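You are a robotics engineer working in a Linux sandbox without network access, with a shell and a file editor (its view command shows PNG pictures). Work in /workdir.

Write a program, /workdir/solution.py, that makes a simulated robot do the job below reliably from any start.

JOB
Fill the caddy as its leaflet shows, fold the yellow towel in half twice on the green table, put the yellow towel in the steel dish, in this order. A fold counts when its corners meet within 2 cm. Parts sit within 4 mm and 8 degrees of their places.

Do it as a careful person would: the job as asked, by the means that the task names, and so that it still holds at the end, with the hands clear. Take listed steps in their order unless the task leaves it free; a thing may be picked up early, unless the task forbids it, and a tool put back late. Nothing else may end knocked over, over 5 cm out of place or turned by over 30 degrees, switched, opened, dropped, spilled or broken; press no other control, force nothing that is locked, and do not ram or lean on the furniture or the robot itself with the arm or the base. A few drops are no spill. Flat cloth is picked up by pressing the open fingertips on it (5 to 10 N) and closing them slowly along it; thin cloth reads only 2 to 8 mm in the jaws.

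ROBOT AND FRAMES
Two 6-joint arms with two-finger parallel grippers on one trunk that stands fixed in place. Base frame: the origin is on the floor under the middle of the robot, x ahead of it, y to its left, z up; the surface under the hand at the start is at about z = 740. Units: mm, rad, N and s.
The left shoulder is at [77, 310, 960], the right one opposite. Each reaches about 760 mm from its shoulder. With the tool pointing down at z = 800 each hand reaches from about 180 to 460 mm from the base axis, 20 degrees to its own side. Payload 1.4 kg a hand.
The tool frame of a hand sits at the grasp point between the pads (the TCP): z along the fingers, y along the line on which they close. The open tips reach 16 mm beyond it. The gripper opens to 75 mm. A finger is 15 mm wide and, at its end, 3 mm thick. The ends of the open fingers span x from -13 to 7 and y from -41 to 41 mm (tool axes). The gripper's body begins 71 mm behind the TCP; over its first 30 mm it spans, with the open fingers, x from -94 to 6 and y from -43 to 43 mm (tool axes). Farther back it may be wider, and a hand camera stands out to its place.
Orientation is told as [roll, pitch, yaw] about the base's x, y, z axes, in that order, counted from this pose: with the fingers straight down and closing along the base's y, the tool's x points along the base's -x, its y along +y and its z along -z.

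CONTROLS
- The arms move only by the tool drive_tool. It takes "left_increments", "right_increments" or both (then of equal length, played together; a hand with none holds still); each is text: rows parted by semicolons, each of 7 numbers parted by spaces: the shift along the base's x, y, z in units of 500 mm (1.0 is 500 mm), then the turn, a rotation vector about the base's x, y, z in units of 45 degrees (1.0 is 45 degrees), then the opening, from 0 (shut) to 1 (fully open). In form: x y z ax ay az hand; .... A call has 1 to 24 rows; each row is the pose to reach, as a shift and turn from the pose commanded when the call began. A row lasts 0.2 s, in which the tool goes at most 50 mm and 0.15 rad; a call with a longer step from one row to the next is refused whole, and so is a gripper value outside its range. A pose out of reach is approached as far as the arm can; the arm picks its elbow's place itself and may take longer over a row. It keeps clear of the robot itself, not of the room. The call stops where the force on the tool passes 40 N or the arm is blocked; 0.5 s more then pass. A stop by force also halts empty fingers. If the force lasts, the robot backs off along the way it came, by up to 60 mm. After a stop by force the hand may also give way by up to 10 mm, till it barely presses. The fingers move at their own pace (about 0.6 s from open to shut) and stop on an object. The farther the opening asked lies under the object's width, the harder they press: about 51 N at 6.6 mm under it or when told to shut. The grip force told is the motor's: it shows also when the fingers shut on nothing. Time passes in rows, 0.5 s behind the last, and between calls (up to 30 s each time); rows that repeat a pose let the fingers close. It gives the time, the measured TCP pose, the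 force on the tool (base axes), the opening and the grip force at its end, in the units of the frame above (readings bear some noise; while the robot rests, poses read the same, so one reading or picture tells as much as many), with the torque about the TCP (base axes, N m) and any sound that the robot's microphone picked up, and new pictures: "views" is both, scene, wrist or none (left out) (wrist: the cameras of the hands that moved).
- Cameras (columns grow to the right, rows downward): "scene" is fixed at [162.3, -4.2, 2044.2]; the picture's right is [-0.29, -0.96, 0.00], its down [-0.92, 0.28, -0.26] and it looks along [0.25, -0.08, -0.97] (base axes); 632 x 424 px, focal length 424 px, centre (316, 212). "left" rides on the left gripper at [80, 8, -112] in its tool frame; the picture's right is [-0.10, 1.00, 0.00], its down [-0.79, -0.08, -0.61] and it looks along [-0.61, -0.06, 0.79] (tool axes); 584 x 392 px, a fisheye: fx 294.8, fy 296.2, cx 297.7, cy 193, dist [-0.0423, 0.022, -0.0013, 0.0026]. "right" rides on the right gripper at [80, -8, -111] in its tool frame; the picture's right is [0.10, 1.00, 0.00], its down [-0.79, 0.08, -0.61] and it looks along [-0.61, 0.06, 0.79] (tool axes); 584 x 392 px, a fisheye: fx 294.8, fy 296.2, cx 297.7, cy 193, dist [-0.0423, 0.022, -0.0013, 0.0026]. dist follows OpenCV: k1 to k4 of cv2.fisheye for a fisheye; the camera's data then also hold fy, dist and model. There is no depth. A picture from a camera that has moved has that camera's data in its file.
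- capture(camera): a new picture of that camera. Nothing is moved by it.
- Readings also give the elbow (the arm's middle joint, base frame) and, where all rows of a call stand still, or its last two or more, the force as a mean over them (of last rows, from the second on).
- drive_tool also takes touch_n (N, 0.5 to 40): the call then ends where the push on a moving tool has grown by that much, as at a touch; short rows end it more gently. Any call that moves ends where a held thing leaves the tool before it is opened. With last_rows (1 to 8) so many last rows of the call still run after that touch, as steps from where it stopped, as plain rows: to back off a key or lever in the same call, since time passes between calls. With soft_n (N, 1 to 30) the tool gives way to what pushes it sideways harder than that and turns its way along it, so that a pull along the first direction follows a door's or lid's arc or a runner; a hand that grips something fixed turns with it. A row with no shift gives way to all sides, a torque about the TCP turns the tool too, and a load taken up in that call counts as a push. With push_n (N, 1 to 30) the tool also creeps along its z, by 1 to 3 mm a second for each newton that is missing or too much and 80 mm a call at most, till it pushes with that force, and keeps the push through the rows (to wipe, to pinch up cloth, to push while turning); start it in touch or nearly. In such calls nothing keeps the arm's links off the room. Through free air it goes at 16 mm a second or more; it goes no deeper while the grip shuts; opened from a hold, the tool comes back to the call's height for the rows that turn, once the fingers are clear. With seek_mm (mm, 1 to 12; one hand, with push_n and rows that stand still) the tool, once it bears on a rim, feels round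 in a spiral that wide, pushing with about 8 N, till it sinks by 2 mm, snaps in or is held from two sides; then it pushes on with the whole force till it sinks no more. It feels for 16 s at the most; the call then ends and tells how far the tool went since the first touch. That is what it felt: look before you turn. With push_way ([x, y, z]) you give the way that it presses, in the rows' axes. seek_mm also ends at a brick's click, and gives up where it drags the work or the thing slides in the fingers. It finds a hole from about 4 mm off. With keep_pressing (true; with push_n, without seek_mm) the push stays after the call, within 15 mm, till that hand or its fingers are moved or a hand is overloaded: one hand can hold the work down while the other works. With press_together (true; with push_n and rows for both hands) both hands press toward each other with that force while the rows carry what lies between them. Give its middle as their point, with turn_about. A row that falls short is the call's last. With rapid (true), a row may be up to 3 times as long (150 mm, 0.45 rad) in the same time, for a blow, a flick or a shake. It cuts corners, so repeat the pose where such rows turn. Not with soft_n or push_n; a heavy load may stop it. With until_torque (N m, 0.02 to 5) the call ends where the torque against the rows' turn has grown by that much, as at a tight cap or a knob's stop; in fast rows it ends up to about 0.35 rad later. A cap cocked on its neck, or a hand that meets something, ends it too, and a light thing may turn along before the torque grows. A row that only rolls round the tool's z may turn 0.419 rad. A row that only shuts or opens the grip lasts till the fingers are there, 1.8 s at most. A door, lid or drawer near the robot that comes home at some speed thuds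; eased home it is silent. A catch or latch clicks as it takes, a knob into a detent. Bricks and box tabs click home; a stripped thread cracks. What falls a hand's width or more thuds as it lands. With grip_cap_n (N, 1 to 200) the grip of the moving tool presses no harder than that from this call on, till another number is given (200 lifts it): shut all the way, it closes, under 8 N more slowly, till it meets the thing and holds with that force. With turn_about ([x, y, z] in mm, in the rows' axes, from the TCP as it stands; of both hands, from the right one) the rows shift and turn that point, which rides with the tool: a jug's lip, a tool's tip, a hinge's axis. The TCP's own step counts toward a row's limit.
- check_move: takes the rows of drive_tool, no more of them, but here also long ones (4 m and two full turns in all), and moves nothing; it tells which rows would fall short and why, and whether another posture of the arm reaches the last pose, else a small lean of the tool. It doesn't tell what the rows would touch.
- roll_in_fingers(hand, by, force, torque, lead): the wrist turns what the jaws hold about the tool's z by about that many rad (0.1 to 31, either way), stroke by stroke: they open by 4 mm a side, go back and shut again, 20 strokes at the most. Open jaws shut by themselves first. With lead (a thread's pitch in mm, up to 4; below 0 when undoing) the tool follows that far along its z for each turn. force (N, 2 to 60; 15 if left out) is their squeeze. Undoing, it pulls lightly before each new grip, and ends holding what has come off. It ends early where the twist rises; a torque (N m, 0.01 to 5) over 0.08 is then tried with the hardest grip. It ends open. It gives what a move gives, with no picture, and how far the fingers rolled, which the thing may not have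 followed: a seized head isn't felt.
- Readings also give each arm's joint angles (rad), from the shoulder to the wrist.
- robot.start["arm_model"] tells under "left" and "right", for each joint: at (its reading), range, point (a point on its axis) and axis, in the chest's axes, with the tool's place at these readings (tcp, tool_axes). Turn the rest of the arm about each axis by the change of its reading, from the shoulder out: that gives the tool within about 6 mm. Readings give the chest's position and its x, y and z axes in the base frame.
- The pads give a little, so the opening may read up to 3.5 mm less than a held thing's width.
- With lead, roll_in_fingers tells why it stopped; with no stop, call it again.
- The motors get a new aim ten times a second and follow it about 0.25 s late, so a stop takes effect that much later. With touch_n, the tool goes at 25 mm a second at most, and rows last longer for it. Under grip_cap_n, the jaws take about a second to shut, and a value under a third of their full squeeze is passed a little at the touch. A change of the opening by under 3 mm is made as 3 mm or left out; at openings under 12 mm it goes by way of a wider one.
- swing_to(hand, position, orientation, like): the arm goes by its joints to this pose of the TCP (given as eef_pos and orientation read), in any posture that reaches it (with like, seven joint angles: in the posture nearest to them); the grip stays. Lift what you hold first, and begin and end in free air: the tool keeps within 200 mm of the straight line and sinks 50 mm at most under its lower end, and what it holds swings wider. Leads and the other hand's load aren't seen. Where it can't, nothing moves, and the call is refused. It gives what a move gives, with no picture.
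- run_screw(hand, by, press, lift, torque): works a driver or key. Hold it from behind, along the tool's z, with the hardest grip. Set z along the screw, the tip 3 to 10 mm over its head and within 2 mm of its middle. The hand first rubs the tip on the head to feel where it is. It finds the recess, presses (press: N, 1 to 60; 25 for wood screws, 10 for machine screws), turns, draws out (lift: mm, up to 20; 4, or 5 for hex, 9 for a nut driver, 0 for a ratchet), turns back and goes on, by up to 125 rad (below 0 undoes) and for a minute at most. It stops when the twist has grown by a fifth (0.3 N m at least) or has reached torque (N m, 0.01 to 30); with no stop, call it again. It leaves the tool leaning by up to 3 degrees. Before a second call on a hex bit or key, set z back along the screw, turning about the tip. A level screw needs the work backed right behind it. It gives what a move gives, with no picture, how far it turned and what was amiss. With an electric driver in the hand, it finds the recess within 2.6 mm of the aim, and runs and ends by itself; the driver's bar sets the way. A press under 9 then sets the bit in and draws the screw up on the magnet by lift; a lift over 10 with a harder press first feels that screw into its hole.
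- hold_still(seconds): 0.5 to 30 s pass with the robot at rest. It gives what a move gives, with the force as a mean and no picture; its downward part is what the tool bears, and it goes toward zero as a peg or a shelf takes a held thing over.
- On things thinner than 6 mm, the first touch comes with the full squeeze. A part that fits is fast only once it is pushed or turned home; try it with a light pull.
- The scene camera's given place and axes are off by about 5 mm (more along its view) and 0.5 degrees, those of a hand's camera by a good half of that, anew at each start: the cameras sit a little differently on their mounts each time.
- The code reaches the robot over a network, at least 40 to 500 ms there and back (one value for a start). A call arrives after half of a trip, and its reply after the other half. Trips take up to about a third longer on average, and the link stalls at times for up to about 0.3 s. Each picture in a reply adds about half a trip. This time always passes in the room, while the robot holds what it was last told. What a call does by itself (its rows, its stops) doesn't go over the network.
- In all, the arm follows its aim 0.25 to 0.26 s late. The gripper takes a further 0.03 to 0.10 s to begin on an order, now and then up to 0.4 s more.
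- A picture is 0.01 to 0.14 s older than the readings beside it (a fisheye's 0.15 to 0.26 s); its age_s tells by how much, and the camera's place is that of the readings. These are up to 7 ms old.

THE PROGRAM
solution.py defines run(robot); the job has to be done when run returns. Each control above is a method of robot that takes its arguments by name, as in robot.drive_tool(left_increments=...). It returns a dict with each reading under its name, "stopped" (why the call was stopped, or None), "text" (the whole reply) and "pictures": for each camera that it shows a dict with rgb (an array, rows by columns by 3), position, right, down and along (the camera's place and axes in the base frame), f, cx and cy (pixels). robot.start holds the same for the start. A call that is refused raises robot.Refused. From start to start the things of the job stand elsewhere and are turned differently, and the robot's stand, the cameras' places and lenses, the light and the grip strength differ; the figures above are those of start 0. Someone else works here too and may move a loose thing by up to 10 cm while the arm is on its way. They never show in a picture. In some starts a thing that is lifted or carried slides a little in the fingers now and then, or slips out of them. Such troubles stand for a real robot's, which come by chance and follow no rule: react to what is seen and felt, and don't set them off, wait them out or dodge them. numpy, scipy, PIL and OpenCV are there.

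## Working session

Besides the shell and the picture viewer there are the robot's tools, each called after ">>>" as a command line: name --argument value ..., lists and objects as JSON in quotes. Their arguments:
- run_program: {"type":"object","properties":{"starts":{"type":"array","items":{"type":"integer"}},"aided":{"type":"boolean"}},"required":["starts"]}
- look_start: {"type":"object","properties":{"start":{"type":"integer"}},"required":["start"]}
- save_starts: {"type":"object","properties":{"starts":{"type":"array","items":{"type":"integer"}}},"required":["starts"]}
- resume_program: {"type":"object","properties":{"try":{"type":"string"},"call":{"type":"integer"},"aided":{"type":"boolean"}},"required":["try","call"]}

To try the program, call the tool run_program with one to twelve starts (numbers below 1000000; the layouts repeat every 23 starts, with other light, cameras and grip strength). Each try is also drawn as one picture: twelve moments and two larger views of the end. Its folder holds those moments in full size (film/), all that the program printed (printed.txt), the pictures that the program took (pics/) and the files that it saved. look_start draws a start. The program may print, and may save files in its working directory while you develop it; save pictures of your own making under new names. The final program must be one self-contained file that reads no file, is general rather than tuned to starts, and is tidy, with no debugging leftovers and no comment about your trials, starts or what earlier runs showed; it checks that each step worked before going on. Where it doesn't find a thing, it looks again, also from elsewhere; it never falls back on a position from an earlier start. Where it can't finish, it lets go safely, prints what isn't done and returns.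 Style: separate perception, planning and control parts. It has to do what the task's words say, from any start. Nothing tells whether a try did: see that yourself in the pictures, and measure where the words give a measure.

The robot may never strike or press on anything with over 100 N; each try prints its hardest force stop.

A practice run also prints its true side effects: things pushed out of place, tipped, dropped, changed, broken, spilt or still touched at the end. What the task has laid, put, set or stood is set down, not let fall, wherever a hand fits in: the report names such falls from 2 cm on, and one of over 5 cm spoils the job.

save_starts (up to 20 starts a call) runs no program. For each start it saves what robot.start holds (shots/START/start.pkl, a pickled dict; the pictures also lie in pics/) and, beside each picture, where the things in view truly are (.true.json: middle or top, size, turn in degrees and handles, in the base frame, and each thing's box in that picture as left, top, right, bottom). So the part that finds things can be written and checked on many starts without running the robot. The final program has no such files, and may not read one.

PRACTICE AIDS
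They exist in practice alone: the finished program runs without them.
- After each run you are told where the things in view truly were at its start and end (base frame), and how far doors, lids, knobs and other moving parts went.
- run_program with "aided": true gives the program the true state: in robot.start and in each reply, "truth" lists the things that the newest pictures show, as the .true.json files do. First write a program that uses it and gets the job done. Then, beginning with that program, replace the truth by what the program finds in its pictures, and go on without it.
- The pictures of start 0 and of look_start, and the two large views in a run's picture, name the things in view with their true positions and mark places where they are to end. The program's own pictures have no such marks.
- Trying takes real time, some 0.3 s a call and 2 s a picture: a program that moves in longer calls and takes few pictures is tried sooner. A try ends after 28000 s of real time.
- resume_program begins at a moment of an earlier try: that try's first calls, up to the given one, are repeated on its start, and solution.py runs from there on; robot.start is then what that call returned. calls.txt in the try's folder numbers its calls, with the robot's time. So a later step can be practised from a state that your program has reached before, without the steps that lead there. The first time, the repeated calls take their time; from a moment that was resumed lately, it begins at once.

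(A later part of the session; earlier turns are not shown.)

```bash
cd /workdir; for r in runs/082_* runs/076_*; do grep -h -B3 -A8 " stow " $r/dbg.txt | grep "rect\|pinch\|stow" | sed "s/^/${r: -2} /; s/array//g; s/np.float64//g" | cut -c1-175; done; grep -n "def stow" -A32 src_058/i_towel.py | head -60
```

```text
82 430 rect four 1320[357,-259,743] [-6,19,0] [-5,20,6] [6,8,23] max 21 2 (([ 433.5, -148.3,  743. ]), 0.31, ([207.4, 152.6]), 6)
82 439 stow -1.0 False [0.19, 0.19, 0.19, 0.19]
82 447 pinch right 52.0 10.0 tilt 10.92 width 8.7
82 449 pinched four 1320[356,-254,743] [-5,20,0] [-4,21,6] [5,10,23] max 22  tips [ 426. -118.  759.] dish [ 345. -535.]
82 459 rect four 1320[488,-336,743] [1,23,0] [3,22,6] [7,9,24] max 23 2 (([ 389.3, -269.8,  743. ]), 2.04, ([200.7, 145.1]), 8)
82 462 stow 1.0 True [0.19, 0.19, 0.19, 0.61, 0.51]
82 470 pinch right 52.0 10.0 tilt 10.92 width 10.2
82 472 pinched four 1320[483,-335,743] [0,21,0] [2,22,6] [9,11,24] max 22  tips [ 359. -287.  762.] dish [ 345. -535.]
82 483 rect four 3120[448,-478,747] [-1,-1,5] [1,20,6] [4,18,19] max 21 2 (([ 354.6, -528.3,  750. ]), 3.08, ([204.7, 142.8]), 4)
83 731 rect four 0123[284,-189,743] [0,-4,6] [-3,-11,10] [-5,-3,21] max 11 2 (([ 372.1, -125.3,  743. ]), 0.05, ([204.4, 151.6]), 4)
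83 740 stow 1.0 True [0.31, 0.19, 0.19, 0.19, 0.19, 0.19, 0.19, 0.19, 0.19, 0.56, 0.61]
83 749 pinch right 52.0 10.0 tilt 12.3 width 8.5
83 751 pinched four 0123[284,-180,743] [0,-4,6] [-4,-11,10] [-5,-1,20] max 11  tips [352. -90. 760.] dish [ 295. -535.]
83 770 rect four 0123[365,-473,747] [2,-3,5] [-7,-15,8] [-12,-3,19] max 17 2 (([ 283.8, -543.8,  750. ]), -3.01, ([213.4, 149.9]), 8)
85 498 rect four 3210[339,-229,743] [2,-3,5] [-16,-12,8] [-6,3,24] max 20 2 (([ 409.9, -147.5,  743. ]), 0.2, ([205.2, 146.6]), 8)
85 507 stow 1.0 True [0.4, 0.19, 0.19, 0.06, 0.31, 0.2, 0.19, 0.19, 0.61, 0.51]
85 516 pinch right 52.0 10.0 tilt 13.84 width 7.8
85 518 pinched four 3210[338,-224,743] [1,-3,5] [-17,-10,8] [-7,7,22] max 20  tips [ 380. -118.  762.] dish [ 445. -435.]
85 530 rect four 3210[497,-335,747] [3,1,5] [-18,0,8] [-15,25,21] max 31 2 (([ 421.3, -433.6,  750. ]), -2.9, ([209.6, 155.4]), 8)
86 528 rect four 3210[315,-273,743] [2,-3,5] [-1,-13,7] [-6,0,18] max 14 2 (([ 389.4, -193.4,  743. ]), 0.21, ([206.9, 145.6]), 5)
86 537 stow 1.0 True [0.44, 0.19, 0.19, 0.24, 0.2, 0.19, 0.19, 0.19, 0.56, 0.61]
86 546 pinch right 52.0 10.0 tilt 15.73 width 8.8
86 548 pinched four 3210[312,-267,743] [2,-2,5] [-6,-9,9] [-9,10,17] max 19  tips [ 360. -160.  762.] dish [ 395. -635.]
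86 560 rect four 3210[471,-552,747] [-2,2,5] [-6,-10,8] [-14,21,16] max 31 2 (([ 389.6, -623.6,  750. ]), -3.05, ([215.8, 147.4]), 9)
88 478 rect four 3210[321,-230,743] [4,-7,3] [-3,-9,8] [-11,6,20] max 19 2 (([ 397.6, -142.1,  743. ]), 0.25, ([203.6, 141.3]), 5)
88 487 stow 1.0 True [0.35, 0.19, 0.19, 0.06, 0.13, 0.24, 0.19, 0.19, 0.26, 0.61, 0.19]
88 495 pinch right 52.0 10.0 tilt 13.84 width 7.7
88 497 pinched four 3210[318,-223,743] [4,-7,3] [-4,-8,9] [-10,9,19] max 21  tips [ 364. -114.  761.] dish [ 395. -385.]
88 510 rect four 3210[470,-294,747] [0,3,6] [-12,10,9] [-19,37,20] max 41 2 (([ 394.4, -377.8,  750. ]), -2.99, ([216.9, 143.4]), 7)
89 379 rect four 3210[345,-216,743] [0,2,5] [-3,-12,7] [-2,0,23] max 14 2 (([ 420.9, -127.4,  743. ]), 0.19, ([201.9, 148.2]), 4)
89 388 stow 1.0 True [0.35, 0.19, 0.05, 0.13, 0.35, 0.22, 0.19, 0.19, 0.19, 0.61, 0.51]
89 396 pinch right 52.0 10.0 tilt 13.84 width 8.5
89 398 pinched four 3210[343,-206,743] [0,1,5] [-6,-9,9] [-4,4,20] max 13  tips [ 390. -100.  760.] dish [ 395. -535.]
89 411 rect four 3210[482,-477,747] [-3,4,4] [-14,-7,5] [-14,10,20] max 17 2 (([ 386.5, -525.1,  750. ]), 3.01, ([208.2, 154.8]), 8)
90 423 rect four 1320[317,-239,743] [-7,23,0] [-8,17,5] [-2,15,25] max 24 2 (([ 386.8, -138.1,  743. ]), 0.2, ([198.4, 148.9]), 8)
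90 432 stow 1.0 True [0.35, 0.19, 0.19, 0.24, 0.2, 0.19, 0.19, 0.19, 0.61, 0.51]
90 440 pinch right 52.0 10.0 tilt 13.84 width 8.3
90 442 pinched four 1320[312,-229,743] [-4,23,0] [-5,17,5] [-2,18,25] max 23  tips [ 356. -111.  761.] dish [ 395. -535.]
90 457 rect four 3120[489,-523,747] [-15,-12,1] [-6,3,5] [-8,1,24] max 19 2 (([ 376.1, -539. ,  750. ]), 2.73, ([198.6, 143. ]), 8)
91 357 rect four 3210[305,-222,743] [2,1,6] [-1,-6,11] [4,3,22] max 10 2 (([ 386.7, -138.8,  743. ]), 0.17, ([201.4, 145.6]), 3)
91 366 stow 1.0 True [0.35, 0.19, 0.19, 0.24, 0.19, 0.19, 0.19, 0.19, 0.61, 0.51]
91 375 pinch right 52.0 10.0 tilt 13.84 width 8.0
91 377 pinched four 3210[303,-214,743] [2,1,6] [-3,-5,11] [2,6,21] max 12  tips [ 358. -108.  761.] dish [ 395. -535.]
91 392 rect four 3210[489,-495,747] [0,2,6] [-12,1,10] [2,18,21] max 21 2 (([ 379.6, -538. ,  750. ]), 2.84, ([198.4, 146. ]), 12)
91 715 rect four 3210[302,-217,743] [6,-10,2] [-3,-15,7] [-6,1,23] max 16 2 (([ 381.2, -141.6,  743. ]), 0.17, ([205.5, 145.9]), 4)
91 724 stow 1.0 True [0.35, 0.19, 0.19, 0.22, 0.19, 0.19, 0.19, 0.26, 0.61, 0.19]
91 732 pinch right 52.0 10.0 tilt 13.84 width 8.0
91 734 pinched four 3210[301,-210,743] [4,-10,3] [-5,-14,8] [-5,4,23] max 18  tips [ 354. -112.  762.] dish [ 395. -536.]
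91 746 rect four 3210[497,-481,747] [0,-3,5] [-12,-5,9] [-3,25,24] max 32 2 (([ 390.6, -534.2,  750. ]), 2.93, ([209.9, 152.5]), 6)
92 446 rect four 3210[303,-198,743] [1,-1,5] [-2,-16,12] [3,-3,22] max 16 2 (([ 399. , -124.9,  743. ]), 0.13, ([200.9, 145.7]), 4)
92 455 stow 1.0 True [0.49, 0.19, 0.14, 0.35, 0.24, 0.19, 0.19, 0.19, 0.61, 0.51]
92 465 pinch right 52.0 10.0 tilt 17.88 width 8.4
92 467 pinched four 3210[301,-187,743] [1,-1,5] [-6,-13,14] [0,2,19] max 16  tips [371. -90. 760.] dish [ 445. -535.]
92 480 rect four 3210[553,-487,747] [-2,1,5] [-14,-10,12] [0,6,22] max 22 2 (([ 458.4, -515.4,  750. ]), 2.89, ([209.9, 146.4]), 6)
92 493 rect four 3210[546,-492,747] [-2,1,5] [-14,-10,12] [0,6,21] max 22 2 (([ 452.7, -521. ,  750. ]), 2.87, ([209.1, 144.6]), 8)
70 543 rect four 0123[275,-195,743] [4,-6,7] [-6,-3,10] [-7,12,19] max 21 2 (([ 363.9, -127.8,  743. ]), -0.05, ([208.7, 150.7]), 6)
70 552 stow 1.0 True [0.35, 0.19, 0.19, 0.19, 0.19, 0.19, 0.19, 0.26, 0.61, 0.2]
70 561 pinch right 52.0 10.0 tilt 15.73 width 8.4
70 563 pinched four 0123[274,-183,743] [4,-6,6] [-8,-2,9] [-7,12,19] max 21  tips [356. -96. 762.] dish [ 395. -585.]
70 578 rect four 0213[501,-541,747] [-16,0,5] [2,0,6] [-15,23,16] max 29 2 (([ 395.1, -584.5,  750. ]), 2.86, ([211.1, 148.3]), 8)
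71 617 rect four 2301[297,-209,743] [1,-4,5] [-2,-12,13] [-4,0,21] max 12 2 (([ 384.6, -143.2,  743. ]), 0.05, ([204.7, 151.1]), 5)
71 626 stow 1.0 True [0.35, 0.19, 0.19, 0.05, 0.35, 0.22, 0.19, 0.19, 0.26, 0.61, 0.19]
71 635 pinch right 52.0 10.0 tilt 13.84 width 8.4
71 637 pinched four 2301[298,-198,743] [0,-4,5] [-4,-11,13] [-5,2,20] max 13  tips [ 364. -115.  762.] dish [ 395. -385.]
71 650 rect four 2301[492,-328,747] [-1,2,5] [-9,-5,12] [-7,-1,21] max 11 2 (([ 394.8, -380.3,  750. ]), 3.05, ([214.3, 145.4]), 6)
72 727 rect four 3210[335,-260,743] [-19,1,1] [-5,3,12] [-9,14,13] max 19 2 (([ 420.3, -184.6,  743. ]), 0.05, ([206.2, 144.3]), 6)
72 736 stow 1.0 True [0.44, 0.19, 0.22, 0.31, 0.24, 0.19, 0.19, 0.19, 0.19, 0.19, 0.56, 0.61]
72 746 pinch right 52.0 10.0 tilt 17.88 width 7.5
72 748 pinched four 3210[335,-255,743] [-19,1,2] [-5,3,12] [-8,15,12] max 19  tips [ 398. -152.  763.] dish [ 295. -635.]
72 761 rect four 3210[364,-533,747] [-19,1,4] [-3,0,12] [-21,27,17] max 34 2 (([ 302.7, -612.5,  750. ]), -3.09, ([206.6, 148.2]), 11)
73 366 rect four 2301[316,-190,743] [0,-4,8] [-2,-2,16] [0,13,27] max 17 2 (([ 407.1, -119.7,  743. ]), -0.03, ([200.6, 144. ]), 6)
73 375 stow 1.0 True [0.35, 0.19, 0.09, 0.35, 0.2, 0.19, 0.19, 0.19, 0.61, 0.51]
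73 385 pinch right 52.0 10.0 tilt 13.84 width 8.1
73 387 pinched four 2301[317,-185,743] [0,-3,8] [-2,-1,14] [0,12,25] max 15  tips [391. -86. 759.] dish [ 395. -535.]
73 399 rect four 2301[516,-481,747] [-1,-2,8] [-1,-5,15] [9,11,26] max 18 2 (([ 406.4, -520.8,  750. ]), 2.87, ([202. , 141.7]), 6)
73 684 rect four 3210[314,-186,744] [0,-5,5] [4,-4,15] [6,13,19] max 19 2 (([ 396.4, -104.6,  743. ]), 0.11, ([200., 148.]), 3)
73 693 stow 1.0 True [0.53, 0.19, 0.09, 0.35, 0.22, 0.19, 0.19, 0.19, 0.56, 0.61]
73 702 pinch right 52.0 10.0 tilt 17.88 width 8.6
73 704 pinched four 3210[309,-171,743] [0,-5,5] [2,-4,16] [6,13,18] max 19  tips [376. -69. 764.] dish [ 395. -535.]
73 717 rect four 3210[510,-485,747] [-3,1,5] [-11,6,14] [-2,17,17] max 17 2 (([ 405.1, -521.2,  750. ]), 2.84, ([210.4, 141.8]), 7)
76 539 rect four 2301[274,-190,743] [1,-2,6] [-7,-2,12] [2,9,23] max 14 2 (([ 371.6, -129.8,  743. ]), -0.05, ([201.9, 147.2]), 6)
76 548 stow 1.0 True [0.4, 0.19, 0.19, 0.19, 0.19, 0.19, 0.19, 0.19, 0.26, 0.61, 0.2]
76 557 pinch right 52.0 10.0 tilt 15.73 width 8.4
76 559 pinched four 2301[274,-178,743] [1,-3,6] [-8,-1,12] [2,8,24] max 13  tips [358. -91. 761.] dish [ 395. -585.]
76 572 rect four 2301[498,-512,747] [1,-1,6] [-9,-1,13] [1,9,22] max 14 2 (([ 392.3, -570.3,  750. ]), 3.01, ([205.3, 150.4]), 7)
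79 319 rect four 3210[336,-200,743] [-3,3,5] [-7,5,20] [3,16,21] max 16 2 (([ 422.1, -115.7,  743. ]), 0.1, ([201.2, 150.9]), 4)
79 328 stow 1.0 True [0.53, 0.19, 0.09, 0.09, 0.31, 0.19, 0.19, 0.19, 0.26, 0.61, 0.19]
79 338 pinch right 52.0 10.0 tilt 17.88 width 7.4
79 340 pinched four 3210[335,-191,743] [-4,3,5] [-9,7,19] [2,16,19] max 16  tips [399. -84. 762.] dish [ 395. -485.]
79 353 rect four 3210[478,-383,747] [-6,4,4] [-14,7,18] [7,30,20] max 31 2 (([ 394.6, -454.1,  750. ]), -3.13, ([208.6, 151.8]), 8)
79 515 rect four 3210[336,-206,743] [1,-4,5] [-7,-4,19] [1,3,24] max 11 2 (([ 424.4, -127.5,  743. ]), 0.09, ([200. , 146.9]), 6)
79 524 stow 1.0 True [0.35, 0.19, 0.09, 0.1, 0.28, 0.19, 0.19, 0.19, 0.56, 0.61]
79 534 pinch right 52.0 10.0 tilt 12.3 width 7.8
79 536 pinched four 3210[335,-193,743] [0,-4,5] [-8,-3,17] [-2,4,19] max 10  tips [400. -98. 760.] dish [ 395. -485.]
79 549 rect four 3210[487,-411,747] [-3,-1,5] [-14,-7,16] [-6,19,19] max 28 2 (([ 398.8, -462.6,  750. ]), 2.99, ([208.6, 149.6]), 10)
81 379 rect four 2301[294,-219,743] [-2,-3,6] [-1,-11,11] [-3,0,21] max 11 2 (([ 406.1, -149. ,  743. ]), -0.0, ([204.1, 155.3]), 5)
81 388 stow 1.0 True [0.53, 0.19, 0.14, 0.31, 0.22, 0.19, 0.19, 0.19, 0.19, 0.61, 0.51]
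81 396 pinch right 52.0 10.0 tilt 17.88 width 8.4
81 398 pinched four 2301[292,-209,743] [-2,-3,6] [-1,-11,11] [-3,2,22] max 13  tips [ 387. -120.  761.] dish [ 395. -635.]
81 414 rect four 2301[527,-601,747] [-2,1,6] [-4,-5,12] [1,8,21] max 14 2 (([ 451.3, -615.6,  750. ]), 2.77, ([219.6, 144.8]), 23)
81 423 pinch right 44.0 6.0 tilt 17.1 width 7.2
376:    def stow(self, folded):
377-        """Take all layers of the twice folded towel by the side that has the hems, carry it to the dish and lay it in."""
378-        self.find_dish()
379-        pinch, way = self.planner.hem_side_pinch(folded), self.planner.into_dish(folded.size[1], 33.0)
380-        if pinch is None or way is None:
381-            raise Trouble("the right hand cannot bring the towel to the dish")
382-        pose = self.planner.pinch_hand(pinch)
383-        self.hover("right", pose, pinch.opening)
384-        pose = self.operator.look("right").slack @ pose
385-        if not self.gather("right", pose, Hold(pinch.opening, -1.0), pinch.grasp.force, pinch.grasp.least):
386-            raise Trouble("the right hand does not get hold of all the layers")
387-        self.log('pinched')
388-        hand = self.rig.hand("right")
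389-        high = self.space.lifted("right", hand.shifted(60.0 * folded.frame.R[:, 1]), way[0].p[2])
390-        self.rig.move("right", hand.toward(high, 0.5).shifted(20.0 * UP), high, step=20.0)
391-        self.log('lifted')
392-        self.rig.move("right", *self.space.sweep("right", high, way[0]), step=25.0, rest=3)
393-        self.check_holds()
394-        self.log('over')
395-        self.rig.move("right", *way[1:-1], step=14.0)
396-        self.log('laid')
397-        self.leave({"right": way[-1]}, 4.0)
```

```bash
cd /workdir; cat src/x16.py | cut -c1-220; for r in runs/078* runs/079*; do grep "rect\|pinch\|stow" $r/dbg.txt | sed "s/array//g; s/np.float64//g" | cut -c1-150; done; grep -n "def stow" -A3 src_062/i_towel.py; cat w/pics.py; cat w/mont.py
```

```text
"""dev-only: stow with logs"""
from x2 import *
import e_cloth, i_towel
def measure(T):
    M=T.find_towel(); f=M.rectangle(T.yaw); T.log_map(M,'rect',f.frame.p,f.size,f.stray); return f
def stow(T,f,film=True):
    T.find_dish(); slide=T.planner.stowing(f); rig=T.rig; T.take_spine(slide.pinch); T.log('pinched')
    T.yaw, T.scene.things["towel"].middle = bearing(slide.result.frame.R[:, 0]), slide.result.frame.p
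    n=len(slide.way)-len(e_cloth.ENTRY); cuts=[0,n//2,n+1,n+2,n+4,n+6,len(slide.way)] if film else [0,len(slide.way)]
    for a,b in zip(cuts,cuts[1:]):
        rig.move('right',*slide.way[a:b],step=15.)
        if film: T.log('stop %d/%d'%(b-n,n))
    T.slides,T.stowed,T.gaps,T.shifts=1,True,[],0; T.holds['right'].edge=0.
    T.leave({'right':slide.way[-1].shifted(-4*UP)}); T.log('left')
def stow2(T,f,end=152.):
    e_cloth.ENTRY=e_cloth.ENTRY[:-1]+((end,14.,0.),)
    T.gap_at(f,'right',4); T.find_dish(); slide=T.planner.stowing(f); rig=T.rig; T.take_spine(slide.pinch); T.log('pinched')
    T.yaw, T.scene.things["towel"].middle = bearing(slide.result.frame.R[:, 0]), slide.result.frame.p
    rig.move('right',*slide.way,step=15.); T.log('in')
    T.slides,T.stowed,T.gaps,T.shifts=1,True,[],0; T.holds['right'].edge=0.
    T.leave({'right':slide.way[-1].shifted(-4*UP)}); T.log('left')
def midtuck(T,f,x,force=6.,stroke=None):
    gap=T.gap_at(f,'right',4); fr=f.corner_frame(-1,-1)
    t=T.planner.tuck(fr,DISH_FLOOR,np.array([0.,gap[1]])); t.pose=t.pose.shifted((x-18)*fr.R[:,0]); t.stroke=stroke or t.stroke
    T.tuck(t,DISH_FLOOR); T.log('tucked')
319 rect four 3210[336,-200,743] [-3,3,5] [-7,5,20] [3,16,21] max 16 [ 422.2 -115.5  743. ] [200.9 150.4] 3.79
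335 pinch right 52.0 10.0 tilt 17.88 width 7.8
337 pinched four 3210[334,-190,743] [-3,4,5] [-8,7,19] [3,16,19] max 16  tips [399. -84. 762.] dish [ 395. -485.]
368 rect four 3210[512,-426,747] [-6,8,4] [-14,14,18] [1,25,20] max 25 [ 415.6 -470.6  750. ] [216.6 148.5] 19.75
378 rect four 3210[475,-405,747] [-8,5,4] [-18,9,18] [-9,25,20] max 27 [ 393.3 -484.   750. ] [205.6 151.4] 5.39
392 rect four 3210[472,-402,747] [-9,5,4] [-20,7,17] [-16,21,21] max 26 [ 395.3 -477.   750. ] [213.2 144.5] 5.13
406 rect four 3210[470,-399,747] [-9,4,4] [-20,5,17] [-18,15,20] max 24 [ 395.8 -474.4  750. ] [214.4 143.3] 5.17
412 rect four 3210[470,-399,747] [-9,4,4] [-20,5,17] [-18,15,20] max 24 [ 394.3 -479.4  750. ] [209.3 149.4] 4.7
319 rect four 3210[336,-200,743] [-3,3,5] [-7,5,20] [3,16,21] max 16 [ 422.1 -115.4  743. ] [201.  150.7] 3.68
338 pinch right 52.0 10.0 tilt 17.88 width 7.4
340 pinched four 3210[334,-191,743] [-3,3,5] [-9,5,19] [3,16,19] max 16  tips [398. -84. 762.] dish [ 395. -485.]
357 rect four 3210[514,-424,747] [-7,10,4] [-14,14,18] [-2,23,20] max 23 [ 421.1 -466.9  750. ] [215.2 143.1] 16.54
380 rect four 3210[516,-409,747] [-7,6,3] [-14,11,18] [-6,23,20] max 24 [ 416.4 -458.1  750. ] [202.1 140.1] 9.92
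400 rect four 3210[515,-396,747] [-7,5,4] [-14,9,18] [-7,21,21] max 22 [ 425.2 -453.8  750. ] [213.1 129.5] 14.07
489:    def stow(self, folded):
490-        """Carry the twice folded towel to the dish and lay it in."""
491-        self.find_dish()
492-        drag, rig = self.planner.stowing(folded), self.rig
import sys,glob; sys.path.insert(0,'/workdir/src'); sys.path.insert(0,'/workdir/w')
import dev,cv2; from mont import mont
# usage: pics.py run[,run..] from to [cols] [scale] [cams]
runs=sys.argv[1].split(','); a,b=int(sys.argv[2]),int(sys.argv[3]); cols=int(sys.argv[4]) if len(sys.argv)>4 else 4; sc=float(sys.argv[5]) if len(sys.argv)>5 else .75
cams=sys.argv[6] if len(sys.argv)>6 else 'slr'
ims=[];lab=[]
for run in runs:
  for n,name,kw,r in dev.load(f'/workdir/runs/{run}/log.pkl',False):
    if a<=n<=b:
        for c,p in r['pictures'].items():
            if c[0] in cams: ims.append(cv2.imdecode(p['rgb'],1)[...,::-1].copy()); lab.append(f'{run[-7:]} {n}{c[0]}')
mont(ims,cols,'/workdir/w/a.png',scale=sc,labels=lab); print(len(ims))
import sys,cv2,numpy as np
def mont(files,cols,out,scale=1.0,labels=None):
    ims=[cv2.imread(f) if isinstance(f,str) else f for f in files]
    h=max(i.shape[0] for i in ims); w=max(i.shape[1] for i in ims)
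    rows=(len(ims)+cols-1)//cols
    M=np.zeros((rows*h,cols*w,3),np.uint8)
    for k,i in enumerate(ims):
        i=i.copy()
        if labels: cv2.putText(i,str(labels[k]),(5,18),0,0.55,(0,0,255),2)
        M[k//cols*h:k//cols*h+i.shape[0],k%cols*w:k%cols*w+i.shape[1]]=i
    if scale!=1: M=cv2.resize(M,None,fx=scale,fy=scale,interpolation=cv2.INTER_AREA if scale<1 else cv2.INTER_CUBIC)
    cv2.imwrite(out,M)
```

```bash
cd /workdir; wc -l src/*.py
```

```text
   223 src/a_geom.py
   502 src/b_calib.py
   373 src/c_things.py
   158 src/d_scene.py
   287 src/d_towel.py
    36 src/dev.py
   632 src/e_cloth.py
   172 src/e_space.py
   181 src/e_transfer.py
   163 src/f_rig.py
   107 src/g_moves.py
   345 src/h_caddy.py
   655 src/i_towel.py
    51 src/j_job.py
    46 src/m0.py
   101 src/x0.py
    51 src/x1.py
    44 src/x11.py
    38 src/x12.py
    28 src/x13.py
    13 src/x14.py
    17 src/x15.py
    25 src/x16.py
    32 src/x17.py
    67 src/x2.py
  4347 total
```

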